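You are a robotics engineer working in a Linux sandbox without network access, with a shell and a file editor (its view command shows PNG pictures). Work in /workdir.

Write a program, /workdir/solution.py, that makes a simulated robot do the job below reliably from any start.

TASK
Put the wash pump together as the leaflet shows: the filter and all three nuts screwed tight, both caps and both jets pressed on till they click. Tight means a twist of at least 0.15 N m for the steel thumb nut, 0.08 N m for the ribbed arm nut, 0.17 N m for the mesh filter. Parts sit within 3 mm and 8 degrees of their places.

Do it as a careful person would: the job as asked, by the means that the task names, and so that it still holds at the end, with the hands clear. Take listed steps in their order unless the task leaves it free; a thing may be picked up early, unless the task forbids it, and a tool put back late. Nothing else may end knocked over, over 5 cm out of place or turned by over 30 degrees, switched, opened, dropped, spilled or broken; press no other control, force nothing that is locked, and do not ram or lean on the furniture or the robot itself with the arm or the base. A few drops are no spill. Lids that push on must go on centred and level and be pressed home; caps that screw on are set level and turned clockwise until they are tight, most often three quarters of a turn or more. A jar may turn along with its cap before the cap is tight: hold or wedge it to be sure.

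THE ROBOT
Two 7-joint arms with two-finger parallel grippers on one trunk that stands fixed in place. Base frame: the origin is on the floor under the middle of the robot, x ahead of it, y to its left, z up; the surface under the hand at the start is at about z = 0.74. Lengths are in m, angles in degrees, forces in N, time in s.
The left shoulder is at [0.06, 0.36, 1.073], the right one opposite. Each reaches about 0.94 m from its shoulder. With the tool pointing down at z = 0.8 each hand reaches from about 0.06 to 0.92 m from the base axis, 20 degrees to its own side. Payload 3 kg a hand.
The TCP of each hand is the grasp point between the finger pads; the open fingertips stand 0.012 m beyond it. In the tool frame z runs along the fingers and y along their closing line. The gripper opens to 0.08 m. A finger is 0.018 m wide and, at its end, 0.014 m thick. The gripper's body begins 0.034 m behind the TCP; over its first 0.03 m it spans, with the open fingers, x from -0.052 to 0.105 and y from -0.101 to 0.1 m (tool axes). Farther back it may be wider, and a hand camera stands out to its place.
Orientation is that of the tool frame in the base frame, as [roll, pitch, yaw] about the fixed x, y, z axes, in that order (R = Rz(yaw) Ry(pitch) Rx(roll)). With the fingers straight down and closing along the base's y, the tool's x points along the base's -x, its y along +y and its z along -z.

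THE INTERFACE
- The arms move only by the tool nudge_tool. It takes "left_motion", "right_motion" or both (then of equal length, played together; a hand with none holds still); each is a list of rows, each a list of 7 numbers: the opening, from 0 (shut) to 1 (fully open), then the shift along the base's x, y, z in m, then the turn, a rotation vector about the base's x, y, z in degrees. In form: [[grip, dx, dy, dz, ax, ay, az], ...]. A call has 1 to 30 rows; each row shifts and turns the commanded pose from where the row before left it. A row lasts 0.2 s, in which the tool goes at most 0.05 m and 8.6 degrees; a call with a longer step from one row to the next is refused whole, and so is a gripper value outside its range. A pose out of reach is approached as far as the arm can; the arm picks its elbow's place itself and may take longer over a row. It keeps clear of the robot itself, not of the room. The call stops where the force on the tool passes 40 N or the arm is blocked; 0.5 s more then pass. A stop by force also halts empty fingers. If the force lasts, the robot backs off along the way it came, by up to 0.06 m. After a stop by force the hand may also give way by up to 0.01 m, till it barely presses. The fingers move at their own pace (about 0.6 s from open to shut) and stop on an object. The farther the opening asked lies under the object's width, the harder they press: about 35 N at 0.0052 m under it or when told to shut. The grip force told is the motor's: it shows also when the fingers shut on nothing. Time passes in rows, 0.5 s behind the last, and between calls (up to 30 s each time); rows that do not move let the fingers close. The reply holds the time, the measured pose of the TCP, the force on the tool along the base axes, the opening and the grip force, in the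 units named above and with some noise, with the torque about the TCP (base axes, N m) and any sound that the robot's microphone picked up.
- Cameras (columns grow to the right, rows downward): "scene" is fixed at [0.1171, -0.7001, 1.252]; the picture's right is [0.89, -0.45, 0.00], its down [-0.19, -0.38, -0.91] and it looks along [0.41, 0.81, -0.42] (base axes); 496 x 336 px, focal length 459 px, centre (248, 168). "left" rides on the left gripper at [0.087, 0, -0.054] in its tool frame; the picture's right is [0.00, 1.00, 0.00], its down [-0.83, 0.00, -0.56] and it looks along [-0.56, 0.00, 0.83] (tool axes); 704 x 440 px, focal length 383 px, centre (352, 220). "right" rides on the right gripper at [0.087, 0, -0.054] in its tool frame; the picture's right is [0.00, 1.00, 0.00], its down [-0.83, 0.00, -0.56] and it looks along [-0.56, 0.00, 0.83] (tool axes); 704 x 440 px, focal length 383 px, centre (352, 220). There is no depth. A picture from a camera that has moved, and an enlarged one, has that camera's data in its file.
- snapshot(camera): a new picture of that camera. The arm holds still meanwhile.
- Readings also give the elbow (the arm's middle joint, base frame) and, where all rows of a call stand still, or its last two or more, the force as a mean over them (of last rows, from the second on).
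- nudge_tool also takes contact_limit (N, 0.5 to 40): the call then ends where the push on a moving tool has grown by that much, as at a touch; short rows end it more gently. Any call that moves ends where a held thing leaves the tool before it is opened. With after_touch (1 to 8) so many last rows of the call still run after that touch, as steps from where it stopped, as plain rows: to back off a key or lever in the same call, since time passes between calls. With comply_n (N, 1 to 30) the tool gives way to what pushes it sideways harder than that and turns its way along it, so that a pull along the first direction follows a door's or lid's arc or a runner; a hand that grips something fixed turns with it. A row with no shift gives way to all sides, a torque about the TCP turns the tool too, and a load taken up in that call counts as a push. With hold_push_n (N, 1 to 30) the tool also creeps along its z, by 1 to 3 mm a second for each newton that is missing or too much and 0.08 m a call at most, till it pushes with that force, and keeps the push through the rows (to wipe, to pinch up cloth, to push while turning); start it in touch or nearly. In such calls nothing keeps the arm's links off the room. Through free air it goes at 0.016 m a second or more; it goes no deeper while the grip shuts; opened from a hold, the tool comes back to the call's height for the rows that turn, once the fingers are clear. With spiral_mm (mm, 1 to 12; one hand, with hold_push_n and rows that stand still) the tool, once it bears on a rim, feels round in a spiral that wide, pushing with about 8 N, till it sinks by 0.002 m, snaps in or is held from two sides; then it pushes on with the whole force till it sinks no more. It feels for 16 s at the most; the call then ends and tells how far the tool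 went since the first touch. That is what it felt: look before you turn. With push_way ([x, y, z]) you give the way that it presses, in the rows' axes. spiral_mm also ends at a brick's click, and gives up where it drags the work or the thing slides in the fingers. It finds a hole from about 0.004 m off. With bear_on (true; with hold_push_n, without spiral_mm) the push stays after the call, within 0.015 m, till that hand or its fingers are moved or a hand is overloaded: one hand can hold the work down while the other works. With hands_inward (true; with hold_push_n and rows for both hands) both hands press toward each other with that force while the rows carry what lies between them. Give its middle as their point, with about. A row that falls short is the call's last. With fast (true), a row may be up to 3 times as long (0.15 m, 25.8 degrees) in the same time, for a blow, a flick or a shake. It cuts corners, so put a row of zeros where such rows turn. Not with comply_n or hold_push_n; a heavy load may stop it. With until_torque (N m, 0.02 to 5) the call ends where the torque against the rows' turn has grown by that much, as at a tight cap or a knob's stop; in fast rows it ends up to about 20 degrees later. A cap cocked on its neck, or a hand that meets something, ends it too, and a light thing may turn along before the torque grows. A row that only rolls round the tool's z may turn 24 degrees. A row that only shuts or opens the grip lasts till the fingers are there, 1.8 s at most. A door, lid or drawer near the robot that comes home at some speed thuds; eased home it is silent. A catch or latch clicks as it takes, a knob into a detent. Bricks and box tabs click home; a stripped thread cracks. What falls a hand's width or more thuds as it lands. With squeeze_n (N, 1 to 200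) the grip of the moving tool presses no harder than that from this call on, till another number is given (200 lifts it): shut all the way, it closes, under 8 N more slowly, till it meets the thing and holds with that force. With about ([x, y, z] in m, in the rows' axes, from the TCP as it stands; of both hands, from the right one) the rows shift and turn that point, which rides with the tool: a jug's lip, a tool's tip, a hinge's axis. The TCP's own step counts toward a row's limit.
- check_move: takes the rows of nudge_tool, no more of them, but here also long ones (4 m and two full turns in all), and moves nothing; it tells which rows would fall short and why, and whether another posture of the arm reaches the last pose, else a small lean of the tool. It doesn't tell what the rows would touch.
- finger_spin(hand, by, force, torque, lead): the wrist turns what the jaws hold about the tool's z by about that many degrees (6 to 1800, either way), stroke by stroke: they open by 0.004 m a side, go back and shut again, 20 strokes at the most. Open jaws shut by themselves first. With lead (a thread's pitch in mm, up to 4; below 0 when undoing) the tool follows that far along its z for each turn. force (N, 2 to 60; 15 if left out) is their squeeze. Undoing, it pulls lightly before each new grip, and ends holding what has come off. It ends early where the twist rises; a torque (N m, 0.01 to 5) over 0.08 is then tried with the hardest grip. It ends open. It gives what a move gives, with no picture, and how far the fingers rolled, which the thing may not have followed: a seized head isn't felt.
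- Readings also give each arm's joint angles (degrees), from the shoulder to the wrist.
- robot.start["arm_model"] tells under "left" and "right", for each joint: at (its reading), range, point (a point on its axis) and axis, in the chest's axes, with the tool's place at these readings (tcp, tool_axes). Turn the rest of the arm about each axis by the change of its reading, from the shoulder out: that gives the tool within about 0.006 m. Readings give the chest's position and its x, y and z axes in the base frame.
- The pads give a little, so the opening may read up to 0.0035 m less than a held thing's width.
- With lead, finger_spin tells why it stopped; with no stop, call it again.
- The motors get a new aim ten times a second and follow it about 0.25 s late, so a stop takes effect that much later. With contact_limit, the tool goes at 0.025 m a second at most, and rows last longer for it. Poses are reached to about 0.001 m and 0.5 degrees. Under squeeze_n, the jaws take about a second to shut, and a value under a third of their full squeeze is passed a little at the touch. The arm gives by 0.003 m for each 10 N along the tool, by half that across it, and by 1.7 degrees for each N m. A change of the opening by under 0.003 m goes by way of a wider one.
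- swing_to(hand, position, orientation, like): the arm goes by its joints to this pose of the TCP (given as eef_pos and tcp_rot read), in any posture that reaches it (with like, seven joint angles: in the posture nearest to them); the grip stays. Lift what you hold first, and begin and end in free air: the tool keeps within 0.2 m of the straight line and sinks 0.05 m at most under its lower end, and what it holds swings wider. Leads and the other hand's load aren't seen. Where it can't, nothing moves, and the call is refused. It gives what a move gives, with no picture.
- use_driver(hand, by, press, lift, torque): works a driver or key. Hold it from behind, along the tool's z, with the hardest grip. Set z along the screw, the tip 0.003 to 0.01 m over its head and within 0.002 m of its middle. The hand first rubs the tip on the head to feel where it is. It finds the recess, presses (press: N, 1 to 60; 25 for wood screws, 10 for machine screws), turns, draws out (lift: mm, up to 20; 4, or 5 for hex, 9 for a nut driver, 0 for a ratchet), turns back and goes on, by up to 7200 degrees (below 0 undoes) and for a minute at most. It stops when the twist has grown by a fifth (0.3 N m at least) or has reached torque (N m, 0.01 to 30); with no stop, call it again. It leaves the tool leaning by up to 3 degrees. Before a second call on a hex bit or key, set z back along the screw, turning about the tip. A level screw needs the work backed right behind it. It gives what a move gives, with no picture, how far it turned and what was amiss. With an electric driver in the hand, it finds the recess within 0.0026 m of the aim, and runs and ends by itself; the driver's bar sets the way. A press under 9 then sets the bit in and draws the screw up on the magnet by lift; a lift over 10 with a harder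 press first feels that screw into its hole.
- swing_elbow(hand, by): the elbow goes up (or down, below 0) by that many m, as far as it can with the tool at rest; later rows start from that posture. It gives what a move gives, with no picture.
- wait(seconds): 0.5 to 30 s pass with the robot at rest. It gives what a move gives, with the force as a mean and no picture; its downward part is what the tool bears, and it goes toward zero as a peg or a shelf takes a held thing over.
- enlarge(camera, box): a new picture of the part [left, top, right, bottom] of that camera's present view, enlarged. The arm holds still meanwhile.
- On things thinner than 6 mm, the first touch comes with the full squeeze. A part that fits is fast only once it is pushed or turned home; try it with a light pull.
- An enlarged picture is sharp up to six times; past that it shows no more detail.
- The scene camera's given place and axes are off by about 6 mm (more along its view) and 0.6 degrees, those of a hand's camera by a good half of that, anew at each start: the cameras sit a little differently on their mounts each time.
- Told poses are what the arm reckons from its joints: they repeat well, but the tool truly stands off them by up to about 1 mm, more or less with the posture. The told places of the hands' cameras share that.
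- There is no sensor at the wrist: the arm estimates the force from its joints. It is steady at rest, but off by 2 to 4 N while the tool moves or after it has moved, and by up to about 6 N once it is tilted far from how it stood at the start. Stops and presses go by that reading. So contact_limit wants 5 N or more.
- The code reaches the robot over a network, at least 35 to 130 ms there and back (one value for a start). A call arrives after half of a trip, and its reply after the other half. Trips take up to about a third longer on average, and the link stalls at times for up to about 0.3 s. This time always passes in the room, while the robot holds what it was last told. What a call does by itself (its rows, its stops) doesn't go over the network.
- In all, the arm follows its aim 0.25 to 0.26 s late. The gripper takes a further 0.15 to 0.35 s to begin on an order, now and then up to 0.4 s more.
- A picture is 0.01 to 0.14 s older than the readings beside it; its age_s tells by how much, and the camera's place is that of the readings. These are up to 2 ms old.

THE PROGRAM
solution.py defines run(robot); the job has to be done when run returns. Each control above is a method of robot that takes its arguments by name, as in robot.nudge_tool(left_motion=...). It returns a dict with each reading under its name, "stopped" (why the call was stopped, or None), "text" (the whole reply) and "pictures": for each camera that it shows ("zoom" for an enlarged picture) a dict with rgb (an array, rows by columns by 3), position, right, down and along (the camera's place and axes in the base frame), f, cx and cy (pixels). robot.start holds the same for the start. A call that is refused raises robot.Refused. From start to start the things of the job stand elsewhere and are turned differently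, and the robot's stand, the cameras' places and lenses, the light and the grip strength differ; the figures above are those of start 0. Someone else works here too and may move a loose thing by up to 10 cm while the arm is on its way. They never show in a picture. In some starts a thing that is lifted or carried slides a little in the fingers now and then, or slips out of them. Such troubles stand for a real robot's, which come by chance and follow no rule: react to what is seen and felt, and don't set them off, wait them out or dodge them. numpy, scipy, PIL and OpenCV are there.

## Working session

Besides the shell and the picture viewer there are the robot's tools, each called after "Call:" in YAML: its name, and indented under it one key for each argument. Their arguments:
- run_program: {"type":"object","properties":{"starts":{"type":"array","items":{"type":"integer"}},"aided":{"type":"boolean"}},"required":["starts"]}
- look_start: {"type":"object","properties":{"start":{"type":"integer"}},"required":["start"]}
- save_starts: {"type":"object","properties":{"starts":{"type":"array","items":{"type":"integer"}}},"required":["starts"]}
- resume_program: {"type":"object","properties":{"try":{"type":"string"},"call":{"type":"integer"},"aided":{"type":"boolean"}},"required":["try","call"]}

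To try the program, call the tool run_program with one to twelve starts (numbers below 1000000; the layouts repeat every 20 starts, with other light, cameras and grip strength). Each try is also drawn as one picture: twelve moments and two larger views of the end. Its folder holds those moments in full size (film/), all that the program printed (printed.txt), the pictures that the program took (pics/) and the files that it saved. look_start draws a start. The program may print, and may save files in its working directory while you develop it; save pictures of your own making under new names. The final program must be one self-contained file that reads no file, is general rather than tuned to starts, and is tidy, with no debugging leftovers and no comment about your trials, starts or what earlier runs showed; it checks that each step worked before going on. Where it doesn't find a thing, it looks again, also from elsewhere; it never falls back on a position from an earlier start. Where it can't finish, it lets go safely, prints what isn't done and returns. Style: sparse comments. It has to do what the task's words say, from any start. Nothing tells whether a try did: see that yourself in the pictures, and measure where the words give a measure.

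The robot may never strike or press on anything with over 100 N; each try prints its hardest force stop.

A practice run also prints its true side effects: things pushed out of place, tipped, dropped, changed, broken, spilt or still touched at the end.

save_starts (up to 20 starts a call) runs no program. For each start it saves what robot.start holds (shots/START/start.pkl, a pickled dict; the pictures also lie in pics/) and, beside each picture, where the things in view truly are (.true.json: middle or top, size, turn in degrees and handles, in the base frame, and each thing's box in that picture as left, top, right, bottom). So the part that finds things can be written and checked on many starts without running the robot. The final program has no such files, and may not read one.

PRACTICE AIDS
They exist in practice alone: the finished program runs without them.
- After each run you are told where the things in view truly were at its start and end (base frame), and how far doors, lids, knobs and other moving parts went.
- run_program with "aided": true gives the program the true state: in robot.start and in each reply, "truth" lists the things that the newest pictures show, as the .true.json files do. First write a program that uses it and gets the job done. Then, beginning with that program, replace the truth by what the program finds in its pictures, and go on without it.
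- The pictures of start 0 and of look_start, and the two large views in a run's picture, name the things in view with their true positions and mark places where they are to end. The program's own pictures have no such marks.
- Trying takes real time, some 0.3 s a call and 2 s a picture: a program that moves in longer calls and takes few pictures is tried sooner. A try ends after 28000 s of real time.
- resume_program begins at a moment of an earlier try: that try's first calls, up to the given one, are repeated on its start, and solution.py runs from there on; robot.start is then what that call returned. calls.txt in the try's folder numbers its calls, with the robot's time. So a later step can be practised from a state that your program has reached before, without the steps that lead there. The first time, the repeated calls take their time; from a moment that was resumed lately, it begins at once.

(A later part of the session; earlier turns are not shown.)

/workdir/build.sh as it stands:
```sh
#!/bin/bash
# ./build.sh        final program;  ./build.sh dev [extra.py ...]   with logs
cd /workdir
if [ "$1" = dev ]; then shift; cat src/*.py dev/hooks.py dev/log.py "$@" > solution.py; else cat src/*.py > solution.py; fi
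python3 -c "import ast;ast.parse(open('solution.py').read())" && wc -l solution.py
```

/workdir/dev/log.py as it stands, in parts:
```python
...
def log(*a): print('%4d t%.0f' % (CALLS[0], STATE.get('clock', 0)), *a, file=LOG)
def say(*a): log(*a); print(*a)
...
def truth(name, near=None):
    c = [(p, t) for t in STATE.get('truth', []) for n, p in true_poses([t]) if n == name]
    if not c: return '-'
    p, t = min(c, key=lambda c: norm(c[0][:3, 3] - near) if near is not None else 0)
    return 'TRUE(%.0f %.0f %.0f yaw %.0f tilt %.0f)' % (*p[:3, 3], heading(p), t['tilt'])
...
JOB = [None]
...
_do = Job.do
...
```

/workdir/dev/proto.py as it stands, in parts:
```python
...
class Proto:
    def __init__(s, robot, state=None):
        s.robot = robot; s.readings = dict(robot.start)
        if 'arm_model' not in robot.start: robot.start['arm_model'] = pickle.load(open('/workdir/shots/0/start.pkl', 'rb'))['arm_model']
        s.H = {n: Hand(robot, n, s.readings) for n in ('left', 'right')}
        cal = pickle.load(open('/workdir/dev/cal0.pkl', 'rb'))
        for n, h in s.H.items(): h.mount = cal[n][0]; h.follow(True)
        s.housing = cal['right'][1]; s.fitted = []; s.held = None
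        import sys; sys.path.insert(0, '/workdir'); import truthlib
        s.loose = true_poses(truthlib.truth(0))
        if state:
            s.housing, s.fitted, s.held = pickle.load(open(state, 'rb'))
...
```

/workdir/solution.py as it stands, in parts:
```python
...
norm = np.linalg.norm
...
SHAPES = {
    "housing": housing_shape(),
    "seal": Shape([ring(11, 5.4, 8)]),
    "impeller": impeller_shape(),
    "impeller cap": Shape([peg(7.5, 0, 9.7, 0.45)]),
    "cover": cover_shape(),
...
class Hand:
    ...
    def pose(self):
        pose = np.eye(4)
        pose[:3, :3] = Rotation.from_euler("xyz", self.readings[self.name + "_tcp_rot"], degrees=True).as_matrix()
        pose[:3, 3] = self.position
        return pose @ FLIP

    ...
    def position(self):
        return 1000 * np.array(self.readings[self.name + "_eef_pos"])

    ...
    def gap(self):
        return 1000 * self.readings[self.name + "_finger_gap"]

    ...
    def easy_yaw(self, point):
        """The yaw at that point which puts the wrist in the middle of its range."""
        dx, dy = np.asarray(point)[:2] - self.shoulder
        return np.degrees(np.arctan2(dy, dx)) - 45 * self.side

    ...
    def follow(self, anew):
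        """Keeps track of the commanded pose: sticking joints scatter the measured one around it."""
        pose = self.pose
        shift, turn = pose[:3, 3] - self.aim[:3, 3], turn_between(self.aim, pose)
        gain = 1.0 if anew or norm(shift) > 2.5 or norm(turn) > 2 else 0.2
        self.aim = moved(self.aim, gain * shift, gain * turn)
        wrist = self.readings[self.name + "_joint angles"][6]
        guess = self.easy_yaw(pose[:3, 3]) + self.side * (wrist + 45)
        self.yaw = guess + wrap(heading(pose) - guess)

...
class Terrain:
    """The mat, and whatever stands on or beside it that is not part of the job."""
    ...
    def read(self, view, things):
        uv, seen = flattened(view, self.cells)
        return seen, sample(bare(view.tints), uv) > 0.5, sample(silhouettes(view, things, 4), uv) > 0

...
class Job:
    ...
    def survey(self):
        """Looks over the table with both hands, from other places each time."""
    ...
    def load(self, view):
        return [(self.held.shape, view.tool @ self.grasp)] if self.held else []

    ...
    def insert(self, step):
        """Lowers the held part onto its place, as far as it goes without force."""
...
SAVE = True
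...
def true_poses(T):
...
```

Call:
run_program:
  starts: [0,1,2,3]
  aided: true

```text
start 0: the program crashed; ended at 4 s after 3 calls; force stops 0; side effects: none; picture: runs/021_start0/film.png
truly, at the start (base frame, m): pump housing middle [0.512, 0.054, 0.764], turned -87.0 degrees; shaft seal middle [0.574, 0.256, 0.744], turned 44.0 degrees; pump impeller middle [0.638, 0.229, 0.75], turned -102.0 degrees; pump cover middle [0.446, 0.29, 0.778], turned -16.0 degrees; thrust ring middle [0.64, 0.317, 0.745], turned 58.0 degrees; spare spray arm middle [0.34, 0.072, 0.749], turned -59.0 degrees; drain valve middle [0.549, 0.182, 0.757], turned 37.0 degrees; coarse strainer middle [0.4, -0.098, 0.759], turned 111.0 degrees; impeller cap middle [0.528, 0.229, 0.745], turned -134.0 degrees; steel thumb nut middle [0.671, -0.217, 0.749], turned -160.0 degrees; steel thumb nut middle [0.624, -0.064, 0.749], turned -11.0 degrees; ribbed arm nut middle [0.402, -0.179, 0.748], turned 88.0 degrees; spray jet middle [0.341, -0.16, 0.746], turned 159.0 degrees; spray jet middle [0.3, -0.062, 0.746], turned -144.0 degrees; valve cap middle [0.631, 0.095, 0.752], turned -177.0 degrees; mesh filter middle [0.491, -0.11, 0.763], turned -57.0 degrees
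truly, at the end (base frame, m): pump housing middle [0.512, 0.054, 0.764], turned -87.0 degrees; shaft seal middle [0.574, 0.256, 0.744], turned 44.0 degrees; pump impeller middle [0.638, 0.229, 0.75], turned -102.0 degrees; pump cover middle [0.446, 0.29, 0.778], turned -16.0 degrees; thrust ring middle [0.64, 0.317, 0.745], turned 58.0 degrees; spare spray arm middle [0.34, 0.072, 0.749], turned -59.0 degrees; drain valve middle [0.549, 0.182, 0.757], turned 37.0 degrees; coarse strainer middle [0.4, -0.098, 0.759], turned 111.0 degrees; impeller cap middle [0.528, 0.229, 0.745], turned -134.0 degrees; steel thumb nut middle [0.671, -0.217, 0.749], turned -160.0 degrees; steel thumb nut middle [0.624, -0.064, 0.749], turned -11.0 degrees; ribbed arm nut middle [0.402, -0.179, 0.748], turned 88.0 degrees; spray jet middle [0.341, -0.16, 0.746], turned 159.0 degrees; spray jet middle [0.3, -0.062, 0.746], turned -144.0 degrees; valve cap middle [0.631, 0.095, 0.752], turned -177.0 degrees; mesh filter middle [0.491, -0.11, 0.763], turned -57.0 degrees
Traceback (most recent call last):
  File "solution.py", line 1371, in do
    try: ok = _do(s, step)
              ~~~^^^^^^^^^
  File "solution.py", line 1265, in do
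    self.survey()
    ~~~~~~~~~~~^^
  File "solution.py", line 1354, in g
    try: r = f(s, *a, **k)
             ~^^^^^^^^^^^^
  File "solution.py", line 884, in survey
    views[hand].append(hand.look())
                       ~~~~~~~~~^^
  File "solution.py", line 568, in look
    return View(self, self.call("snapshot", camera=self.name)["pictures"][self.name])
                      ~~~~~~~~~^^^^^^^^^^^^^^^^^^^^^^^^^^^^^^
  File "solution.py", line 1328, in call
    CALLS[0] += 1; STATE['clock'] = r['clock']
                                    ~^^^^^^^^^
KeyError: 'clock'

Traceback (most recent call last):
  File "solution.py", line 1281, in run
    Job(robot).run()
    ~~~~~~~~~~~~~~^^
  File "solution.py", line 1274, in run
    while self.todo and self.do(self.todo[0]):
                        ~~~~~~~^^^^^^^^^^^^^^
  File "solution.py", line 1371, in do
    try: ok = _do(s, step)
              ~~~^^^^^^^^^
  File "solution.py", line 1265, in do
    self.survey()
    ~~~~~~~~~~~^^
  File "solution.py", line 1354, in g
    try: r = f(s, *a, **k)
             ~^^^^^^^^^^^^
  File "solution.py", line 884, in survey
    views[hand].append(hand.look())
                       ~~~~~~~~~^^
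  File "solution.py", line 568, in look
    return View(self, self.call("snapshot", camera=self.name)["pictures"][self.name])
                      ~~~~~~~~~^^^^^^^^^^^^^^^^^^^^^^^^^^^^^^
  File "solution.py", line 1328, in call
    CALLS[0] += 1; STATE['clock'] = r['clock']
                                    ~^^^^^^^^^
KeyError: 'clock'

start 1: the program crashed; ended at 5 s after 3 calls; force stops 0; side effects: none; picture: runs/021_start1/film.png
truly, at the start (base frame, m): pump housing middle [0.566, -0.104, 0.764], turned -78.0 degrees; shaft seal middle [0.418, 0.201, 0.744], turned -108.0 degrees; pump impeller middle [0.475, 0.063, 0.75], turned -22.0 degrees; pump cover middle [0.553, 0.182, 0.778], turned 138.0 degrees; thrust ring middle [0.331, -0.284, 0.745], turned 134.0 degrees; spare spray arm middle [0.289, 0.182, 0.749], turned -99.0 degrees; drain valve middle [0.614, -0.239, 0.757], turned 147.0 degrees; coarse strainer middle [0.48, -0.321, 0.759], turned 125.0 degrees; impeller cap middle [0.354, -0.034, 0.745], turned -98.0 degrees; steel thumb nut middle [0.409, -0.257, 0.749], turned -118.0 degrees; steel thumb nut middle [0.418, -0.05, 0.749], turned 36.0 degrees; ribbed arm nut middle [0.383, 0.036, 0.748], turned 106.0 degrees; spray jet middle [0.276, -0.183, 0.746], turned 153.0 degrees; spray jet middle [0.576, -0.286, 0.746], turned 123.0 degrees; valve cap middle [0.366, -0.186, 0.752], turned 50.0 degrees; mesh filter middle [0.614, 0.05, 0.763], turned 90.0 degrees
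truly, at the end (base frame, m): pump housing middle [0.566, -0.104, 0.764], turned -78.0 degrees; shaft seal middle [0.418, 0.201, 0.744], turned -108.0 degrees; pump impeller middle [0.475, 0.063, 0.75], turned -22.0 degrees; pump cover middle [0.553, 0.182, 0.778], turned 138.0 degrees; thrust ring middle [0.331, -0.284, 0.745], turned 134.0 degrees; spare spray arm middle [0.289, 0.182, 0.749], turned -99.0 degrees; drain valve middle [0.614, -0.239, 0.757], turned 147.0 degrees; coarse strainer middle [0.48, -0.321, 0.759], turned 125.0 degrees; impeller cap middle [0.354, -0.034, 0.745], turned -98.0 degrees; steel thumb nut middle [0.409, -0.257, 0.749], turned -118.0 degrees; steel thumb nut middle [0.418, -0.05, 0.749], turned 36.0 degrees; ribbed arm nut middle [0.383, 0.036, 0.748], turned 106.0 degrees; spray jet middle [0.276, -0.183, 0.746], turned 153.0 degrees; spray jet middle [0.576, -0.286, 0.746], turned 123.0 degrees; valve cap middle [0.366, -0.186, 0.752], turned 50.0 degrees; mesh filter middle [0.614, 0.05, 0.763], turned 90.0 degrees
Traceback (most recent call last):
  File "solution.py", line 1371, in do
    try: ok = _do(s, step)
              ~~~^^^^^^^^^
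  File "solution.py", line 1265, in do
    self.survey()
    ~~~~~~~~~~~^^
  File "solution.py", line 1354, in g
    try: r = f(s, *a, **k)
             ~^^^^^^^^^^^^
  File "solution.py", line 884, in survey
    views[hand].append(hand.look())
                       ~~~~~~~~~^^
  File "solution.py", line 568, in look
    return View(self, self.call("snapshot", camera=self.name)["pictures"][self.name])
                      ~~~~~~~~~^^^^^^^^^^^^^^^^^^^^^^^^^^^^^^
  File "solution.py", line 1328, in call
    CALLS[0] += 1; STATE['clock'] = r['clock']
                                    ~^^^^^^^^^
KeyError: 'clock'

Traceback (most recent call last):
  File "solution.py", line 1281, in run
    Job(robot).run()
    ~~~~~~~~~~~~~~^^
  File "solution.py", line 1274, in run
    while self.todo and self.do(self.todo[0]):
                        ~~~~~~~^^^^^^^^^^^^^^
  File "solution.py", line 1371, in do
    try: ok = _do(s, step)
              ~~~^^^^^^^^^
  File "solution.py", line 1265, in do
    self.survey()
    ~~~~~~~~~~~^^
  File "solution.py", line 1354, in g
    try: r = f(s, *a, **k)
             ~^^^^^^^^^^^^
  File "solution.py", line 884, in survey
    views[hand].append(hand.look())
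                       ~~~~~~~~~^^
  File "solution.py", line 568, in look
    return View(self, self.call("snapshot", camera=self.name)["pictures"][self.name])
                      ~~~~~~~~~^^^^^^^^^^^^^^^^^^^^^^^^^^^^^^
  File "solution.py", line 1328, in call
    CALLS[0] += 1; STATE['clock'] = r['clock']
                                    ~^^^^^^^^^
KeyError: 'clock'

start 2: the program crashed; ended at 4 s after 3 calls; force stops 0; side effects: none; picture: runs/021_start2/film.png
truly, at the start (base frame, m): pump housing middle [0.636, 0.07, 0.764], turned -90.0 degrees; shaft seal middle [0.507, 0.058, 0.744], turned -136.0 degrees; pump impeller middle [0.605, 0.385, 0.75], turned -115.0 degrees; pump cover middle [0.606, 0.263, 0.778], turned 88.0 degrees; thrust ring middle [0.366, 0.325, 0.745], turned 73.0 degrees; spare spray arm middle [0.385, 0.181, 0.749], turned -78.0 degrees; drain valve middle [0.761, 0.001, 0.757], turned 148.0 degrees; coarse strainer middle [0.368, 0.028, 0.759], turned -49.0 degrees; impeller cap middle [0.511, 0.23, 0.745], turned 108.0 degrees; steel thumb nut middle [0.39, -0.074, 0.749], turned -52.0 degrees; steel thumb nut middle [0.672, -0.144, 0.749], turned -166.0 degrees; ribbed arm nut middle [0.572, -0.15, 0.748], turned 36.0 degrees; spray jet middle [0.515, -0.023, 0.746], turned 107.0 degrees; spray jet middle [0.759, 0.17, 0.746], turned 67.0 degrees; valve cap middle [0.577, -0.062, 0.752], turned -175.0 degrees; mesh filter middle [0.707, -0.077, 0.763], turned 60.0 degrees
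truly, at the end (base frame, m): pump housing middle [0.636, 0.07, 0.764], turned -90.0 degrees; shaft seal middle [0.507, 0.058, 0.744], turned -136.0 degrees; pump impeller middle [0.605, 0.385, 0.75], turned -115.0 degrees; pump cover middle [0.606, 0.263, 0.778], turned 88.0 degrees; thrust ring middle [0.366, 0.325, 0.745], turned 73.0 degrees; spare spray arm middle [0.385, 0.181, 0.749], turned -78.0 degrees; drain valve middle [0.761, 0.001, 0.757], turned 148.0 degrees; coarse strainer middle [0.368, 0.028, 0.759], turned -49.0 degrees; impeller cap middle [0.511, 0.23, 0.745], turned 108.0 degrees; steel thumb nut middle [0.39, -0.074, 0.749], turned -52.0 degrees; steel thumb nut middle [0.672, -0.144, 0.749], turned -166.0 degrees; ribbed arm nut middle [0.572, -0.15, 0.748], turned 36.0 degrees; spray jet middle [0.515, -0.023, 0.746], turned 107.0 degrees; spray jet middle [0.759, 0.17, 0.746], turned 67.0 degrees; valve cap middle [0.577, -0.062, 0.752], turned -175.0 degrees; mesh filter middle [0.707, -0.077, 0.763], turned 60.0 degrees
Traceback (most recent call last):
  File "solution.py", line 1371, in do
    try: ok = _do(s, step)
              ~~~^^^^^^^^^
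  File "solution.py", line 1265, in do
    self.survey()
    ~~~~~~~~~~~^^
  File "solution.py", line 1354, in g
    try: r = f(s, *a, **k)
             ~^^^^^^^^^^^^
  File "solution.py", line 884, in survey
    views[hand].append(hand.look())
                       ~~~~~~~~~^^
  File "solution.py", line 568, in look
    return View(self, self.call("snapshot", camera=self.name)["pictures"][self.name])
                      ~~~~~~~~~^^^^^^^^^^^^^^^^^^^^^^^^^^^^^^
  File "solution.py", line 1328, in call
    CALLS[0] += 1; STATE['clock'] = r['clock']
                                    ~^^^^^^^^^
KeyError: 'clock'

Traceback (most recent call last):
  File "solution.py", line 1281, in run
    Job(robot).run()
    ~~~~~~~~~~~~~~^^
  File "solution.py", line 1274, in run
    while self.todo and self.do(self.todo[0]):
                        ~~~~~~~^^^^^^^^^^^^^^
  File "solution.py", line 1371, in do
    try: ok = _do(s, step)
              ~~~^^^^^^^^^
  File "solution.py", line 1265, in do
    self.survey()
    ~~~~~~~~~~~^^
  File "solution.py", line 1354, in g
    try: r = f(s, *a, **k)
             ~^^^^^^^^^^^^
  File "solution.py", line 884, in survey
    views[hand].append(hand.look())
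                       ~~~~~~~~~^^
  File "solution.py", line 568, in look
    return View(self, self.call("snapshot", camera=self.name)["pictures"][self.name])
                      ~~~~~~~~~^^^^^^^^^^^^^^^^^^^^^^^^^^^^^^
  File "solution.py", line 1328, in call
    CALLS[0] += 1; STATE['clock'] = r['clock']
                                    ~^^^^^^^^^
KeyError: 'clock'

start 3: the program crashed; ended at 5 s after 3 calls; force stops 0; side effects: none; picture: runs/021_start3/film.png
truly, at the start (base frame, m): pump housing middle [0.525, 0.0, 0.764], turned -90.0 degrees; shaft seal middle [0.509, 0.313, 0.744], turned -74.0 degrees; pump impeller middle [0.328, -0.19, 0.75], turned -1.0 degrees; pump cover middle [0.451, 0.155, 0.778], turned 85.0 degrees; thrust ring middle [0.341, 0.137, 0.745], turned -110.0 degrees; spare spray arm middle [0.378, 0.0, 0.749], turned -89.0 degrees; drain valve middle [0.435, -0.13, 0.757], turned 158.0 degrees; coarse strainer middle [0.603, -0.152, 0.759], turned 153.0 degrees; impeller cap middle [0.443, 0.266, 0.745], turned 20.0 degrees; steel thumb nut middle [0.27, -0.096, 0.749], turned -176.0 degrees; steel thumb nut middle [0.392, -0.24, 0.749], turned -29.0 degrees; ribbed arm nut middle [0.338, 0.193, 0.748], turned 92.0 degrees; spray jet middle [0.264, -0.15, 0.746], turned -28.0 degrees; spray jet middle [0.314, 0.054, 0.746], turned 10.0 degrees; valve cap middle [0.617, 0.26, 0.752], turned 4.0 degrees; mesh filter middle [0.494, -0.219, 0.763], turned 8.0 degrees
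truly, at the end (base frame, m): pump housing middle [0.525, 0.0, 0.764], turned -90.0 degrees; shaft seal middle [0.509, 0.313, 0.744], turned -74.0 degrees; pump impeller middle [0.328, -0.19, 0.75], turned -1.0 degrees; pump cover middle [0.451, 0.155, 0.778], turned 85.0 degrees; thrust ring middle [0.341, 0.137, 0.745], turned -110.0 degrees; spare spray arm middle [0.378, 0.0, 0.749], turned -89.0 degrees; drain valve middle [0.435, -0.13, 0.757], turned 158.0 degrees; coarse strainer middle [0.603, -0.152, 0.759], turned 153.0 degrees; impeller cap middle [0.443, 0.266, 0.745], turned 20.0 degrees; steel thumb nut middle [0.27, -0.096, 0.749], turned -176.0 degrees; steel thumb nut middle [0.392, -0.24, 0.749], turned -29.0 degrees; ribbed arm nut middle [0.338, 0.193, 0.748], turned 92.0 degrees; spray jet middle [0.264, -0.15, 0.746], turned -28.0 degrees; spray jet middle [0.314, 0.054, 0.746], turned 10.0 degrees; valve cap middle [0.617, 0.26, 0.752], turned 4.0 degrees; mesh filter middle [0.494, -0.219, 0.763], turned 8.0 degrees
Traceback (most recent call last):
  File "solution.py", line 1371, in do
    try: ok = _do(s, step)
              ~~~^^^^^^^^^
  File "solution.py", line 1265, in do
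    self.survey()
    ~~~~~~~~~~~^^
  File "solution.py", line 1354, in g
    try: r = f(s, *a, **k)
             ~^^^^^^^^^^^^
  File "solution.py", line 884, in survey
    views[hand].append(hand.look())
                       ~~~~~~~~~^^
  File "solution.py", line 568, in look
    return View(self, self.call("snapshot", camera=self.name)["pictures"][self.name])
                      ~~~~~~~~~^^^^^^^^^^^^^^^^^^^^^^^^^^^^^^
  File "solution.py", line 1328, in call
    CALLS[0] += 1; STATE['clock'] = r['clock']
                                    ~^^^^^^^^^
KeyError: 'clock'

Traceback (most recent call last):
  File "solution.py", line 1281, in run
    Job(robot).run()
    ~~~~~~~~~~~~~~^^
  File "solution.py", line 1274, in run
    while self.todo and self.do(self.todo[0]):
                        ~~~~~~~^^^^^^^^^^^^^^
  File "solution.py", line 1371, in do
    try: ok = _do(s, step)
              ~~~^^^^^^^^^
  File "solution.py", line 1265, in do
    self.survey()
    ~~~~~~~~~~~^^
  File "solution.py", line 1354, in g
    try: r = f(s, *a, **k)
             ~^^^^^^^^^^^^
  File "solution.py", line 884, in survey
    views[hand].append(hand.look())
                       ~~~~~~~~~^^
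  File "solution.py", line 568, in look
    return View(self, self.call("snapshot", camera=self.name)["pictures"][self.name])
                      ~~~~~~~~~^^^^^^^^^^^^^^^^^^^^^^^^^^^^^^
  File "solution.py", line 1328, in call
    CALLS[0] += 1; STATE['clock'] = r['clock']
                                    ~^^^^^^^^^
KeyError: 'clock'
```

```bash
cd /workdir && export OPENBLAS_NUM_THREADS=1 && python3 - <<'E'
p='dev/log.py'; s=open(p).read()
s=s.replace("STATE['clock'] = r['clock']\n","STATE['clock'] = r.get('clock', STATE.get('clock', 0))\n")
s=s.replace("""    try: ok = _do(s, step)
    except Exception:
        say(traceback.format_exc()[-900:]); raise
""","""    ok = _do(s, step)
""")
s+='''_run = run
def run(robot):
    try: _run(robot)
    except Exception:
        log(traceback.format_exc()); print(traceback.format_exc()[-400:])
'''
open(p,'w').write(s)
E
cat > dev/mock.py <<'E'
"""kinematic smoke test: python3 dev/mock.py  (after ./build.sh dev)"""
import os,sys,pickle,glob,time
sys.path.insert(0,'/workdir'); import truthlib
os.makedirs('/tmp/mock',exist_ok=True); os.chdir('/tmp/mock')
exec(open('/workdir/solution.py').read()); SAVE=False
N=int(sys.argv[1]) if len(sys.argv)>1 else 22
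SV=pickle.load(open(glob.glob('/workdir/runs/0[12][90]_start%d/survey.pkl'%N)[0],'rb'))
TRUE=[(k,p) for k,p in true_poses(truthlib.truth(N%20)) if k in SHAPES]
class Robot:
    class Refused(Exception): pass
    def __init__(s):
        s.start=pickle.load(open('/workdir/shots/0/start.pkl','rb')); s.r={k:v for k,v in s.start.items() if k.startswith(('left','right'))}; s.t=0
        s.yaw={'left':0,'right':0}
    def reply(s,**k): return dict(s.r,clock=s.t,stopped=None,text='heard: snap',**k)
    def nudge_tool(s,left_motion=None,right_motion=None,**k):
        n='left' if left_motion else 'right'; rows=left_motion or right_motion; assert 0<len(rows)<=30
        R=Rotation.from_euler('xyz',s.r[n+'_tcp_rot'],degrees=True); p=np.array(s.r[n+'_eef_pos'])
        for g,*d in rows:
            assert 0<=g<=1 and norm(d[:3])<=.05 and (norm(d[3:])<=8.6 or norm(d[:5])==0 and abs(d[5])<=24),d
            p=p+d[:3]; R=Rotation.from_rotvec(d[3:],degrees=True)*R; s.yaw[n]+=d[5]; s.t+=.2
        s.t+=.6; s.r[n+'_tcp_rot']=R.as_euler('xyz',degrees=True).tolist(); s.r[n+'_eef_pos']=p.tolist()
        s.r[n+'_finger_gap']=g*.08 if g else JOB[0].todo[0].width/1000
        h=[h for h in JOB[0].hands if h.name==n][0]; q=list(s.r[n+'_joint angles']); q[6]=h.side*(s.yaw[n]-h.easy_yaw(p*1000))-45; s.r[n+'_joint angles']=q
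        assert abs(q[6]+45)<166,q
        return s.reply()
    def snapshot(s,camera,box=None):
        p=np.array(s.r[camera+'_eef_pos'])*1000
        v=min(SV,key=lambda v:norm(v['tool'][:3,3]-p))
        return dict(text='',pictures={camera:v['pic'],'zoom':v['pic']})
    enlarge=snapshot
def _fit2(views,shape,pose,*a): return pose,.9
def search(view,shape,pose,*a): return pose
def spot(views,name,count=5): return [(.9,p) for k,p in TRUE if k==name]
Terrain.changed=lambda *a:False
t=time.time(); run(Robot()); print(time.time()-t)
E
./build.sh dev && python3 dev/mock.py 22
```

```text
1382 solution.py
ok   seal l over 0.0 call 62 t70 real 1
ok   impeller l over 0.0 call 85 t89 real 1
ok   impeller cap l over 0.0 call 107 t105 real 1
ok   cover l over 0.0 call 129 t121 real 1
ok   thumb nut l over 0.0 call 159 t151 real 1
ok   thumb nut r over 0.0 call 193 t192 real 1
ok   valve l over 0.0 call 217 t219 real 2
ok   valve cap r over 0.0 call 242 t240 real 2
ok   filter r over 0.0 call 271 t269 real 2
ok   strainer l over 0.0 call 294 t291 real 2
ok   thrust ring l over 0.0 call 315 t310 real 2
ok   spray arm l over 0.0 call 338 t328 real 2
ok   arm nut l over 0.0 call 368 t362 real 2
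ok   jet r over 0.0 call 393 t382 real 3
ok   jet l over 0.0 call 419 t403 real 3
The pump is put together.
2.843884229660034
```

Call:
run_program:
  starts: [0,1,2,3]
  aided: true

```text
start 0: the program ran to its end; ended at 4 s after 3 calls; force stops 0; side effects: none; picture: runs/022_start0/film.png
truly, at the start (base frame, m): pump housing middle [0.512, 0.054, 0.764], turned -87.0 degrees; shaft seal middle [0.574, 0.256, 0.744], turned 44.0 degrees; pump impeller middle [0.638, 0.229, 0.75], turned -102.0 degrees; pump cover middle [0.446, 0.29, 0.778], turned -16.0 degrees; thrust ring middle [0.64, 0.317, 0.745], turned 58.0 degrees; spare spray arm middle [0.34, 0.072, 0.749], turned -59.0 degrees; drain valve middle [0.549, 0.182, 0.757], turned 37.0 degrees; coarse strainer middle [0.4, -0.098, 0.759], turned 111.0 degrees; impeller cap middle [0.528, 0.229, 0.745], turned -134.0 degrees; steel thumb nut middle [0.671, -0.217, 0.749], turned -160.0 degrees; steel thumb nut middle [0.624, -0.064, 0.749], turned -11.0 degrees; ribbed arm nut middle [0.402, -0.179, 0.748], turned 88.0 degrees; spray jet middle [0.341, -0.16, 0.746], turned 159.0 degrees; spray jet middle [0.3, -0.062, 0.746], turned -144.0 degrees; valve cap middle [0.631, 0.095, 0.752], turned -177.0 degrees; mesh filter middle [0.491, -0.11, 0.763], turned -57.0 degrees
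truly, at the end (base frame, m): pump housing middle [0.512, 0.054, 0.764], turned -87.0 degrees; shaft seal middle [0.574, 0.256, 0.744], turned 44.0 degrees; pump impeller middle [0.638, 0.229, 0.75], turned -102.0 degrees; pump cover middle [0.446, 0.29, 0.778], turned -16.0 degrees; thrust ring middle [0.64, 0.317, 0.745], turned 58.0 degrees; spare spray arm middle [0.34, 0.072, 0.749], turned -59.0 degrees; drain valve middle [0.549, 0.182, 0.757], turned 37.0 degrees; coarse strainer middle [0.4, -0.098, 0.759], turned 111.0 degrees; impeller cap middle [0.528, 0.229, 0.745], turned -134.0 degrees; steel thumb nut middle [0.671, -0.217, 0.749], turned -160.0 degrees; steel thumb nut middle [0.624, -0.064, 0.749], turned -11.0 degrees; ribbed arm nut middle [0.402, -0.179, 0.748], turned 88.0 degrees; spray jet middle [0.341, -0.16, 0.746], turned 159.0 degrees; spray jet middle [0.3, -0.062, 0.746], turned -144.0 degrees; valve cap middle [0.631, 0.095, 0.752], turned -177.0 degrees; mesh filter middle [0.491, -0.11, 0.763], turned -57.0 degrees
olution.py", line 568, in look
    return View(self, self.call("snapshot", camera=self.name)["pictures"][self.name])
                      ~~~~~~~~~^^^^^^^^^^^^^^^^^^^^^^^^^^^^^^
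  File "solution.py", line 1329, in call
    if r.get('truth'): STATE['truth'] = r['truth']; STATE['tclock'] = r['clock']
                                                                      ~^^^^^^^^^
KeyError: 'clock'

start 1: the program ran to its end; ended at 5 s after 3 calls; force stops 0; side effects: none; picture: runs/022_start1/film.png
truly, at the start (base frame, m): pump housing middle [0.566, -0.104, 0.764], turned -78.0 degrees; shaft seal middle [0.418, 0.201, 0.744], turned -108.0 degrees; pump impeller middle [0.475, 0.063, 0.75], turned -22.0 degrees; pump cover middle [0.553, 0.182, 0.778], turned 138.0 degrees; thrust ring middle [0.331, -0.284, 0.745], turned 134.0 degrees; spare spray arm middle [0.289, 0.182, 0.749], turned -99.0 degrees; drain valve middle [0.614, -0.239, 0.757], turned 147.0 degrees; coarse strainer middle [0.48, -0.321, 0.759], turned 125.0 degrees; impeller cap middle [0.354, -0.034, 0.745], turned -98.0 degrees; steel thumb nut middle [0.409, -0.257, 0.749], turned -118.0 degrees; steel thumb nut middle [0.418, -0.05, 0.749], turned 36.0 degrees; ribbed arm nut middle [0.383, 0.036, 0.748], turned 106.0 degrees; spray jet middle [0.276, -0.183, 0.746], turned 153.0 degrees; spray jet middle [0.576, -0.286, 0.746], turned 123.0 degrees; valve cap middle [0.366, -0.186, 0.752], turned 50.0 degrees; mesh filter middle [0.614, 0.05, 0.763], turned 90.0 degrees
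truly, at the end (base frame, m): pump housing middle [0.566, -0.104, 0.764], turned -78.0 degrees; shaft seal middle [0.418, 0.201, 0.744], turned -108.0 degrees; pump impeller middle [0.475, 0.063, 0.75], turned -22.0 degrees; pump cover middle [0.553, 0.182, 0.778], turned 138.0 degrees; thrust ring middle [0.331, -0.284, 0.745], turned 134.0 degrees; spare spray arm middle [0.289, 0.182, 0.749], turned -99.0 degrees; drain valve middle [0.614, -0.239, 0.757], turned 147.0 degrees; coarse strainer middle [0.48, -0.321, 0.759], turned 125.0 degrees; impeller cap middle [0.354, -0.034, 0.745], turned -98.0 degrees; steel thumb nut middle [0.409, -0.257, 0.749], turned -118.0 degrees; steel thumb nut middle [0.418, -0.05, 0.749], turned 36.0 degrees; ribbed arm nut middle [0.383, 0.036, 0.748], turned 106.0 degrees; spray jet middle [0.276, -0.183, 0.746], turned 153.0 degrees; spray jet middle [0.576, -0.286, 0.746], turned 123.0 degrees; valve cap middle [0.366, -0.186, 0.752], turned 50.0 degrees; mesh filter middle [0.614, 0.05, 0.763], turned 90.0 degrees
olution.py", line 568, in look
    return View(self, self.call("snapshot", camera=self.name)["pictures"][self.name])
                      ~~~~~~~~~^^^^^^^^^^^^^^^^^^^^^^^^^^^^^^
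  File "solution.py", line 1329, in call
    if r.get('truth'): STATE['truth'] = r['truth']; STATE['tclock'] = r['clock']
                                                                      ~^^^^^^^^^
KeyError: 'clock'

start 2: the program ran to its end; ended at 4 s after 3 calls; force stops 0; side effects: none; picture: runs/022_start2/film.png
truly, at the start (base frame, m): pump housing middle [0.636, 0.07, 0.764], turned -90.0 degrees; shaft seal middle [0.507, 0.058, 0.744], turned -136.0 degrees; pump impeller middle [0.605, 0.385, 0.75], turned -115.0 degrees; pump cover middle [0.606, 0.263, 0.778], turned 88.0 degrees; thrust ring middle [0.366, 0.325, 0.745], turned 73.0 degrees; spare spray arm middle [0.385, 0.181, 0.749], turned -78.0 degrees; drain valve middle [0.761, 0.001, 0.757], turned 148.0 degrees; coarse strainer middle [0.368, 0.028, 0.759], turned -49.0 degrees; impeller cap middle [0.511, 0.23, 0.745], turned 108.0 degrees; steel thumb nut middle [0.39, -0.074, 0.749], turned -52.0 degrees; steel thumb nut middle [0.672, -0.144, 0.749], turned -166.0 degrees; ribbed arm nut middle [0.572, -0.15, 0.748], turned 36.0 degrees; spray jet middle [0.515, -0.023, 0.746], turned 107.0 degrees; spray jet middle [0.759, 0.17, 0.746], turned 67.0 degrees; valve cap middle [0.577, -0.062, 0.752], turned -175.0 degrees; mesh filter middle [0.707, -0.077, 0.763], turned 60.0 degrees
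truly, at the end (base frame, m): pump housing middle [0.636, 0.07, 0.764], turned -90.0 degrees; shaft seal middle [0.507, 0.058, 0.744], turned -136.0 degrees; pump impeller middle [0.605, 0.385, 0.75], turned -115.0 degrees; pump cover middle [0.606, 0.263, 0.778], turned 88.0 degrees; thrust ring middle [0.366, 0.325, 0.745], turned 73.0 degrees; spare spray arm middle [0.385, 0.181, 0.749], turned -78.0 degrees; drain valve middle [0.761, 0.001, 0.757], turned 148.0 degrees; coarse strainer middle [0.368, 0.028, 0.759], turned -49.0 degrees; impeller cap middle [0.511, 0.23, 0.745], turned 108.0 degrees; steel thumb nut middle [0.39, -0.074, 0.749], turned -52.0 degrees; steel thumb nut middle [0.672, -0.144, 0.749], turned -166.0 degrees; ribbed arm nut middle [0.572, -0.15, 0.748], turned 36.0 degrees; spray jet middle [0.515, -0.023, 0.746], turned 107.0 degrees; spray jet middle [0.759, 0.17, 0.746], turned 67.0 degrees; valve cap middle [0.577, -0.062, 0.752], turned -175.0 degrees; mesh filter middle [0.707, -0.077, 0.763], turned 60.0 degrees
olution.py", line 568, in look
    return View(self, self.call("snapshot", camera=self.name)["pictures"][self.name])
                      ~~~~~~~~~^^^^^^^^^^^^^^^^^^^^^^^^^^^^^^
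  File "solution.py", line 1329, in call
    if r.get('truth'): STATE['truth'] = r['truth']; STATE['tclock'] = r['clock']
                                                                      ~^^^^^^^^^
KeyError: 'clock'

start 3: the program ran to its end; ended at 5 s after 3 calls; force stops 0; side effects: none; picture: runs/022_start3/film.png
truly, at the start (base frame, m): pump housing middle [0.525, 0.0, 0.764], turned -90.0 degrees; shaft seal middle [0.509, 0.313, 0.744], turned -74.0 degrees; pump impeller middle [0.328, -0.19, 0.75], turned -1.0 degrees; pump cover middle [0.451, 0.155, 0.778], turned 85.0 degrees; thrust ring middle [0.341, 0.137, 0.745], turned -110.0 degrees; spare spray arm middle [0.378, 0.0, 0.749], turned -89.0 degrees; drain valve middle [0.435, -0.13, 0.757], turned 158.0 degrees; coarse strainer middle [0.603, -0.152, 0.759], turned 153.0 degrees; impeller cap middle [0.443, 0.266, 0.745], turned 20.0 degrees; steel thumb nut middle [0.27, -0.096, 0.749], turned -176.0 degrees; steel thumb nut middle [0.392, -0.24, 0.749], turned -29.0 degrees; ribbed arm nut middle [0.338, 0.193, 0.748], turned 92.0 degrees; spray jet middle [0.264, -0.15, 0.746], turned -28.0 degrees; spray jet middle [0.314, 0.054, 0.746], turned 10.0 degrees; valve cap middle [0.617, 0.26, 0.752], turned 4.0 degrees; mesh filter middle [0.494, -0.219, 0.763], turned 8.0 degrees
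truly, at the end (base frame, m): pump housing middle [0.525, 0.0, 0.764], turned -90.0 degrees; shaft seal middle [0.509, 0.313, 0.744], turned -74.0 degrees; pump impeller middle [0.328, -0.19, 0.75], turned -1.0 degrees; pump cover middle [0.451, 0.155, 0.778], turned 85.0 degrees; thrust ring middle [0.341, 0.137, 0.745], turned -110.0 degrees; spare spray arm middle [0.378, 0.0, 0.749], turned -89.0 degrees; drain valve middle [0.435, -0.13, 0.757], turned 158.0 degrees; coarse strainer middle [0.603, -0.152, 0.759], turned 153.0 degrees; impeller cap middle [0.443, 0.266, 0.745], turned 20.0 degrees; steel thumb nut middle [0.27, -0.096, 0.749], turned -176.0 degrees; steel thumb nut middle [0.392, -0.24, 0.749], turned -29.0 degrees; ribbed arm nut middle [0.338, 0.193, 0.748], turned 92.0 degrees; spray jet middle [0.264, -0.15, 0.746], turned -28.0 degrees; spray jet middle [0.314, 0.054, 0.746], turned 10.0 degrees; valve cap middle [0.617, 0.26, 0.752], turned 4.0 degrees; mesh filter middle [0.494, -0.219, 0.763], turned 8.0 degrees
olution.py", line 568, in look
    return View(self, self.call("snapshot", camera=self.name)["pictures"][self.name])
                      ~~~~~~~~~^^^^^^^^^^^^^^^^^^^^^^^^^^^^^^
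  File "solution.py", line 1329, in call
    if r.get('truth'): STATE['truth'] = r['truth']; STATE['tclock'] = r['clock']
                                                                      ~^^^^^^^^^
KeyError: 'clock'
```

```bash
cd /workdir && export OPENBLAS_NUM_THREADS=1 && sed -i "s/; STATE\['tclock'\] = r\['clock'\]//" dev/log.py && sed -i "s/return dict(text='',pictures=/return dict(text='',truth=v['truth'],pictures=/" dev/mock.py && ./build.sh dev && python3 dev/mock.py 22 | tail -2
```

```text
1382 solution.py
The pump is put together.
3.4370486736297607
```

Call:
run_program:
  starts: [0,2]
  aided: true

```text
start 0: the program ran to its end; ended at 198 s after 113 calls; force stops 0; side effects: none; picture: runs/023_start0/film.png
truly, at the start (base frame, m): pump housing middle [0.512, 0.054, 0.764], turned -87.0 degrees; shaft seal middle [0.574, 0.256, 0.744], turned 44.0 degrees; pump impeller middle [0.638, 0.229, 0.75], turned -102.0 degrees; pump cover middle [0.446, 0.29, 0.778], turned -16.0 degrees; thrust ring middle [0.64, 0.317, 0.745], turned 58.0 degrees; spare spray arm middle [0.34, 0.072, 0.749], turned -59.0 degrees; drain valve middle [0.549, 0.182, 0.757], turned 37.0 degrees; coarse strainer middle [0.4, -0.098, 0.759], turned 111.0 degrees; impeller cap middle [0.528, 0.229, 0.745], turned -134.0 degrees; steel thumb nut middle [0.671, -0.217, 0.749], turned -160.0 degrees; steel thumb nut middle [0.624, -0.064, 0.749], turned -11.0 degrees; ribbed arm nut middle [0.402, -0.179, 0.748], turned 88.0 degrees; spray jet middle [0.341, -0.16, 0.746], turned 159.0 degrees; spray jet middle [0.3, -0.062, 0.746], turned -144.0 degrees; valve cap middle [0.631, 0.095, 0.752], turned -177.0 degrees; mesh filter middle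 [0.491, -0.11, 0.763], turned -57.0 degrees
truly, at the end (base frame, m): pump housing middle [0.519, 0.126, 0.783], turned -89.0 degrees; shaft seal middle [0.51, 0.161, 0.773], turned 3.0 degrees; pump impeller middle [0.638, 0.229, 0.75], turned -102.0 degrees; pump cover middle [0.446, 0.29, 0.778], turned -16.0 degrees; thrust ring middle [0.64, 0.317, 0.745], turned 58.0 degrees; spare spray arm middle [0.34, 0.072, 0.749], turned -59.0 degrees; coarse strainer middle [0.4, -0.098, 0.759], turned 111.0 degrees; impeller cap middle [0.528, 0.229, 0.745], turned -134.0 degrees; steel thumb nut middle [0.671, -0.217, 0.749], turned -160.0 degrees; steel thumb nut middle [0.624, -0.064, 0.749], turned -11.0 degrees; ribbed arm nut middle [0.402, -0.179, 0.748], turned 88.0 degrees; spray jet middle [0.341, -0.16, 0.746], turned 159.0 degrees; spray jet middle [0.3, -0.062, 0.746], turned -144.0 degrees; valve cap middle [0.631, 0.095, 0.752], turned -177.0 degrees; mesh filter middle [0.491, -0.11, 0.763], turned -57.0 degrees; swing spout middle [0.36, 0.654, 0.783], turned 0.0 degrees
seal: the seal left the fingers
seal: no seal is to be seen
seal: no seal is to be seen
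seal: the housing is not to be seen
seal: no seal is to be seen
FAIL seal l over 99.0 call 112 t184 real 268
Not done: seal, impeller, impeller cap, cover, thumb nut, thumb nut, valve, valve cap, filter, strainer, thrust ring, spray arm, arm nut, jet, jet

start 2: the program ran to its end; ended at 796 s after 513 calls; force stops 0; side effects: washpump hub is still touched; picture: runs/023_start2/film.png
truly, at the start (base frame, m): pump housing middle [0.636, 0.07, 0.764], turned -90.0 degrees; shaft seal middle [0.507, 0.058, 0.744], turned -136.0 degrees; pump impeller middle [0.605, 0.385, 0.75], turned -115.0 degrees; pump cover middle [0.606, 0.263, 0.778], turned 88.0 degrees; thrust ring middle [0.366, 0.325, 0.745], turned 73.0 degrees; spare spray arm middle [0.385, 0.181, 0.749], turned -78.0 degrees; drain valve middle [0.761, 0.001, 0.757], turned 148.0 degrees; coarse strainer middle [0.368, 0.028, 0.759], turned -49.0 degrees; impeller cap middle [0.511, 0.23, 0.745], turned 108.0 degrees; steel thumb nut middle [0.39, -0.074, 0.749], turned -52.0 degrees; steel thumb nut middle [0.672, -0.144, 0.749], turned -166.0 degrees; ribbed arm nut middle [0.572, -0.15, 0.748], turned 36.0 degrees; spray jet middle [0.515, -0.023, 0.746], turned 107.0 degrees; spray jet middle [0.759, 0.17, 0.746], turned 67.0 degrees; valve cap middle [0.577, -0.062, 0.752], turned -175.0 degrees; mesh filter middle [0.707, -0.077, 0.763], turned 60.0 degrees
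truly, at the end (base frame, m): pump housing middle [0.646, 0.092, 0.775], turned -94.0 degrees; pump cover middle [0.639, 0.123, 0.822], turned 86.0 degrees; thrust ring middle [0.639, 0.122, 0.83], turned 36.0 degrees; spare spray arm middle [0.639, 0.12, 0.843], turned -93.0 degrees; coarse strainer middle [0.609, 0.036, 0.801], turned -27.0 degrees; steel thumb nut middle [0.687, 0.122, 0.796], turned 88.0 degrees; steel thumb nut middle [0.591, 0.128, 0.799], turned -171.0 degrees; ribbed arm nut middle [0.633, 0.111, 0.881], turned 151.0 degrees; spray jet middle [0.515, -0.023, 0.746], turned 107.0 degrees; spray jet middle [0.759, 0.17, 0.746], turned 67.0 degrees; valve cap middle [0.674, 0.027, 0.786], turned 158.0 degrees; mesh filter middle [0.609, 0.039, 0.779], turned -62.0 degrees; wash pump leaflet middle [0.922, 0.156, 0.873], turned -101.0 degrees; red cartridge middle [0.52, 0.46, 0.763], turned -90.0 degrees; acrylic knob middle [0.605, 0.49, 0.751], turned -90.0 degrees; pump collar middle [0.645, -0.45, 0.748], turned -90.0 degrees
ok   seal l over -0.3 call 60 t88 real 123
ok   impeller l over 0.5 call 83 t112 real 167
impeller cap: something has moved
ok   impeller cap l over 0.1 call 128 t170 real 276
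ok   cover l over -0.2 call 150 t190 real 316
thumb nut: something has moved
ok   thumb nut l over 0.2 call 221 t349 real 633
ok   thumb nut r over -0.1 call 281 t490 real 886
ok   valve l over -0.5 call 310 t525 real 960
ok   valve cap r over -0.3 call 341 t564 real 1062
ok   filter r over -0.0 call 373 t614 real 1206
ok   strainer l over 0.5 call 403 t652 real 1325
ok   thrust ring l over 1.0 call 431 t683 real 1427
ok   spray arm l over 0.6 call 461 t715 real 1503
arm nut: something has moved
arm nut: the arm does not reach

             ~^^^^^^^^^^^^
  File "solution.py", line 1119, in put_down
    self.travel(self.carrying(spot.place + [0, 0, 12], yaw))
    ~~~~~~~~~~~^^^^^^^^^^^^^^^^^^^^^^^^^^^^^^^^^^^^^^^^^^^^^
  File "solution.py", line 845, in travel
    self.go(start)
    ~~~~~~~^^^^^^^
  File "solution.py", line 858, in go
    raise Trouble("the arm does not reach")
<run_path>.Trouble: the arm does not reach
```

```bash
cd /workdir; sed -n '/^ *[0-9]* t[0-9]* pick/,$p' runs/023_start0/log.txt | head -40 | cut -c1-260; echo; grep -n "mount\|fit#.*housing" runs/023_start0/log.txt | head -16 | cut -c1-160
```

```text
  41 t70 pick seal seal
  42 t72     l nudge 9  (574.10 254.50 853.30 | 0.36 0.36 -56.4) gap 34.1/0 [0.6, 3.1, 0.5] [-0.27, -0.11, -0.03]  
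  43 t72     fit#15 seal (574.23 255.59 739.01 | 0.00 -0.00 -0.0) 0.83  TRUE(574 256 740 yaw 44 tilt 0)
  44 t74     l nudge 3  (574.00 255.80 783.60 | -0.28 0.06 -56.3) gap 34.1/0 [0.1, 0.6, -0.6] [0.01, -0.18, 0.02]  
  45 t74     l nudge 1 {'contact_limit': 15} (574.30 255.40 779.70 | -0.28 0.06 -56.3) gap 34.1/0 [1.0, 1.6, 1.3] [-0.07, -0.13, 0.08]  
  46 t74     fit#16 seal (574.33 255.56 738.90 | -0.00 0.00 -0.0) 0.91  TRUE(574 256 740 yaw 44 tilt 0)
  47 t76     l nudge 1 {'contact_limit': 10} (574.50 255.10 753.40 | -0.28 0.06 -56.4) gap 34.1/0 [1.9, 0.2, 0.7] [0.09, 0.07, 0.1]  
  48 t76     fit#17 seal (574.06 255.58 738.92 | 0.00 0.00 -0.0) 0.95  TRUE(574 256 740 yaw 44 tilt 0)
  49 t78     l nudge 1 {'squeeze_n': 8} (574.50 255.20 753.50 | -0.28 0.06 -56.9) gap 21.2/8 [0.2, 0.5, 0.4] [0.07, -0.08, 0.15]  
  50 t78     fit#18 seal (-0.11 0.34 -14.33 | 0.34 0.03 56.9) 0.91 (574.72 255.41 739.17 | -0.07 -0.21 0.0) TRUE(574 256 741 yaw 45 tilt 1)
  50 t78   grasp (-0.61 0.00 -14.58 | 0.20 0.20 56.9) seen (-0.11 0.34 -14.33 | 0.34 0.03 56.9)
  50 t78 insert seal
  51 t80     l nudge 3  (574.30 255.30 823.00 | -0.36 0.00 -56.9) gap 21.2/8 [0.2, 0.8, 1.0] [0.02, -0.21, -0.03]  
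  52 t82     l nudge 5  (500.50 87.90 827.90 | -0.06 -0.13 -71.5) gap 21.2/8 [1.2, 1.1, 0.0] [0.07, -0.11, 0.05]  
  53 t82     fit#19 housing (501.65 52.71 738.95 | -0.02 0.02 -87.0) 0.83  TRUE(502 53 740 yaw -87 tilt 0)
  54 t83     l nudge 5  (499.90 86.80 820.80 | -0.11 0.43 -101.7) gap 21.2/8 [0.3, -0.4, 1.3] [0.17, -0.19, -0.03]  
  55 t84     l nudge 1 {'contact_limit': 15} (500.00 87.00 814.60 | -0.12 0.43 -101.6) gap 21.2/8 [0.2, 0.4, 0.8] [0.12, -0.03, 0.03]  
  56 t84     fit#20 housing (501.66 52.44 739.25 | -0.12 -0.10 -87.0) 0.82  TRUE(502 53 740 yaw -87 tilt 0)
  56 t84 check_grasp
  57 t84     fit#21 seal (0.17 0.36 -14.50 | 0.47 -0.24 56.9) 0.91 (500.21 86.73 800.10 | -0.45 0.02 -44.7) TRUE(500 88 801 yaw 0 tilt 0)
  57 t84     fit#22 seal (0.55 0.34 -14.75 | 0.44 -0.40 56.9) 0.95 (500.11 86.37 799.85 | -0.60 0.08 -44.7) TRUE(500 88 801 yaw 0 tilt 0)
  57 t84     fit#23 seal (-0.20 0.11 -17.94 | 0.35 -0.10 56.9) 0.17 (500.01 87.13 796.66 | -0.29 0.11 -44.7) TRUE(500 88 801 yaw 0 tilt 0)
  57 t84   grasp (0.04 -0.01 -15.01 | 0.31 -0.23 56.9) seen (0.55 0.34 -14.75 | 0.44 -0.40 56.9)
  58 t86     l nudge 2  (499.90 87.20 802.90 | 0.35 0.23 -101.6) gap 21.2/7 [0.3, 0.0, 0.6] [0.12, 0.01, -0.08]  
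  59 t89     l nudge 17 {'contact_limit': 6} (500.00 87.60 778.20 | 0.35 0.23 -101.5) gap 8.1/28 [-1.6, 1.4, 1.1] [-0.08, -0.47, 0.07] stopped in row 14 (left hand): the held thing left the tool; the commanded pose is now the 
  59 t89   ! insert Trouble('the seal left the fingers')
  59 t89 survey
  60 t90     l nudge 3  (499.90 88.20 860.50 | 0.57 0.29 -101.6) gap 6.5/23 [1.9, 1.3, -8.9] [0.04, -0.04, -0.01]  
  61 t93     l nudge 11  (713.80 161.00 1067.70 | 8.94 19.41 -25.0) gap 80.0/0 [-1.2, 1.2, 0.6] [0.09, -0.33, -0.06]  
  63 t95     l nudge 5  (543.60 163.30 1068.10 | 9.12 19.33 -25.0) gap 80.0/0 [0.2, 0.6, 1.2] [0.07, -0.32, -0.11]  
  65 t97     l nudge 5  (374.50 162.00 1068.40 | 9.12 19.33 -25.0) gap 80.0/0 [1.1, 0.8, 0.5] [-0.12, -0.18, -0.03]  
  67 t100     l nudge 9  (379.20 499.00 1059.60 | -0.20 0.20 -0.2) gap 80.0/0 [0.8, -0.4, 0.2] [0.13, -0.17, 0.01]  
  68 t103     r nudge 11  (714.20 -162.90 1067.40 | -8.89 19.54 25.0) gap 80.0/0 [0.1, 1.2, -1.8] [-0.23, 0.09, -0.05]  
  70 t105     r nudge 5  (543.50 -160.80 1068.90 | -9.38 19.31 25.1) gap 80.0/0 [0.0, 0.8, -2.3] [-0.11, 0.04, 0.05]  
  72 t107     r nudge 5  (374.20 -163.20 1067.30 | -8.91 19.53 24.8) gap 80.0/0 [-0.7, 1.2, -2.1] [-0.13, -0.03, 0.04]  
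  73 t107     fit#24 housing (509.44 126.26 748.61 | 0.05 -0.13 -88.5) 0.41  TRUE(509 126 740 yaw -89 tilt 16)
  73 t107     fit#25 housing (761.26 485.93 743.13 | 0.12 -0.09 -0.6) 0.29  TRUE(509 126 740 yaw -89 tilt 16)
  73 t107     fit#26 housing (508.81 142.72 742.21 | 0.13 -0.05 -88.4) 0.24  TRUE(509 126 740 yaw -89 tilt 16)
  73 t107     fit#27 housing (822.15 -76.99 742.45 | 0.12 -0.02 3.6) 0.22  TRUE(509 126 740 yaw -89 tilt 16)
  73 t107 find_parts 

10:  14 t16     fit#1 housing (506.43 51.45 738.71 | -0.14 -0.50 -86.5) 0.73  TRUE(502 53 740 yaw -87 tilt 0)
11:  14 t16     fit#2 housing (826.28 -81.80 735.41 | -0.19 -0.82 -173.8) 0.25  TRUE(502 53 740 yaw -87 tilt 0)
12:  14 t16     fit#3 housing (501.98 48.27 736.61 | -0.39 -0.21 -86.5) 0.70  TRUE(502 53 740 yaw -87 tilt 0)
13:  14 t16     fit#4 housing (768.87 479.28 747.27 | -0.56 -0.54 -1.3) 0.14  TRUE(502 53 740 yaw -87 tilt 0)
16:  16 t22     fit#5 housing (504.74 50.05 737.00 | -0.07 -0.04 -86.6) 0.80  TRUE(502 53 740 yaw -87 tilt 0)
18:  18 t25     fit#6 housing (499.81 49.25 736.56 | -0.30 0.19 -86.7) 0.70  TRUE(502 53 740 yaw -87 tilt 0)
20:  20 t27     fit#7 housing (497.45 51.09 738.69 | 0.27 0.20 -86.6) 0.69  TRUE(502 53 740 yaw -87 tilt 0)
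23:  23 t30     fit#8 housing (497.53 52.16 737.83 | 0.11 0.14 -86.7) 0.75  TRUE(502 53 740 yaw -87 tilt 0)
26:  26 t33     fit#9 housing (498.54 55.96 737.01 | 0.16 -0.08 -86.6) 0.72  TRUE(502 53 740 yaw -87 tilt 0)
27:  26 t33   mount [-1.9   4.16  1.94] [ 0.12 -0.1  -0.34]
31:  29 t42     fit#10 housing (505.22 51.39 742.94 | -0.47 -0.16 -86.6) 0.70  TRUE(502 53 740 yaw -87 tilt 0)
33:  31 t45     fit#11 housing (505.89 54.93 741.49 | 0.12 -0.64 -86.4) 0.67  TRUE(502 53 740 yaw -87 tilt 0)
35:  33 t47     fit#12 housing (504.28 56.16 742.45 | 0.19 -0.47 -86.6) 0.67  TRUE(502 53 740 yaw -87 tilt 0)
38:  36 t50     fit#13 housing (501.96 56.19 743.20 | 0.29 -0.05 -86.7) 0.69  TRUE(502 53 740 yaw -87 tilt 0)
41:  39 t54     fit#14 housing (499.00 55.40 742.81 | 0.63 0.08 -86.7) 0.72  TRUE(502 53 740 yaw -87 tilt 0)
42:  39 t54   mount [-2.26 -0.5  -1.46] [0.39 0.3  0.2 ]
```

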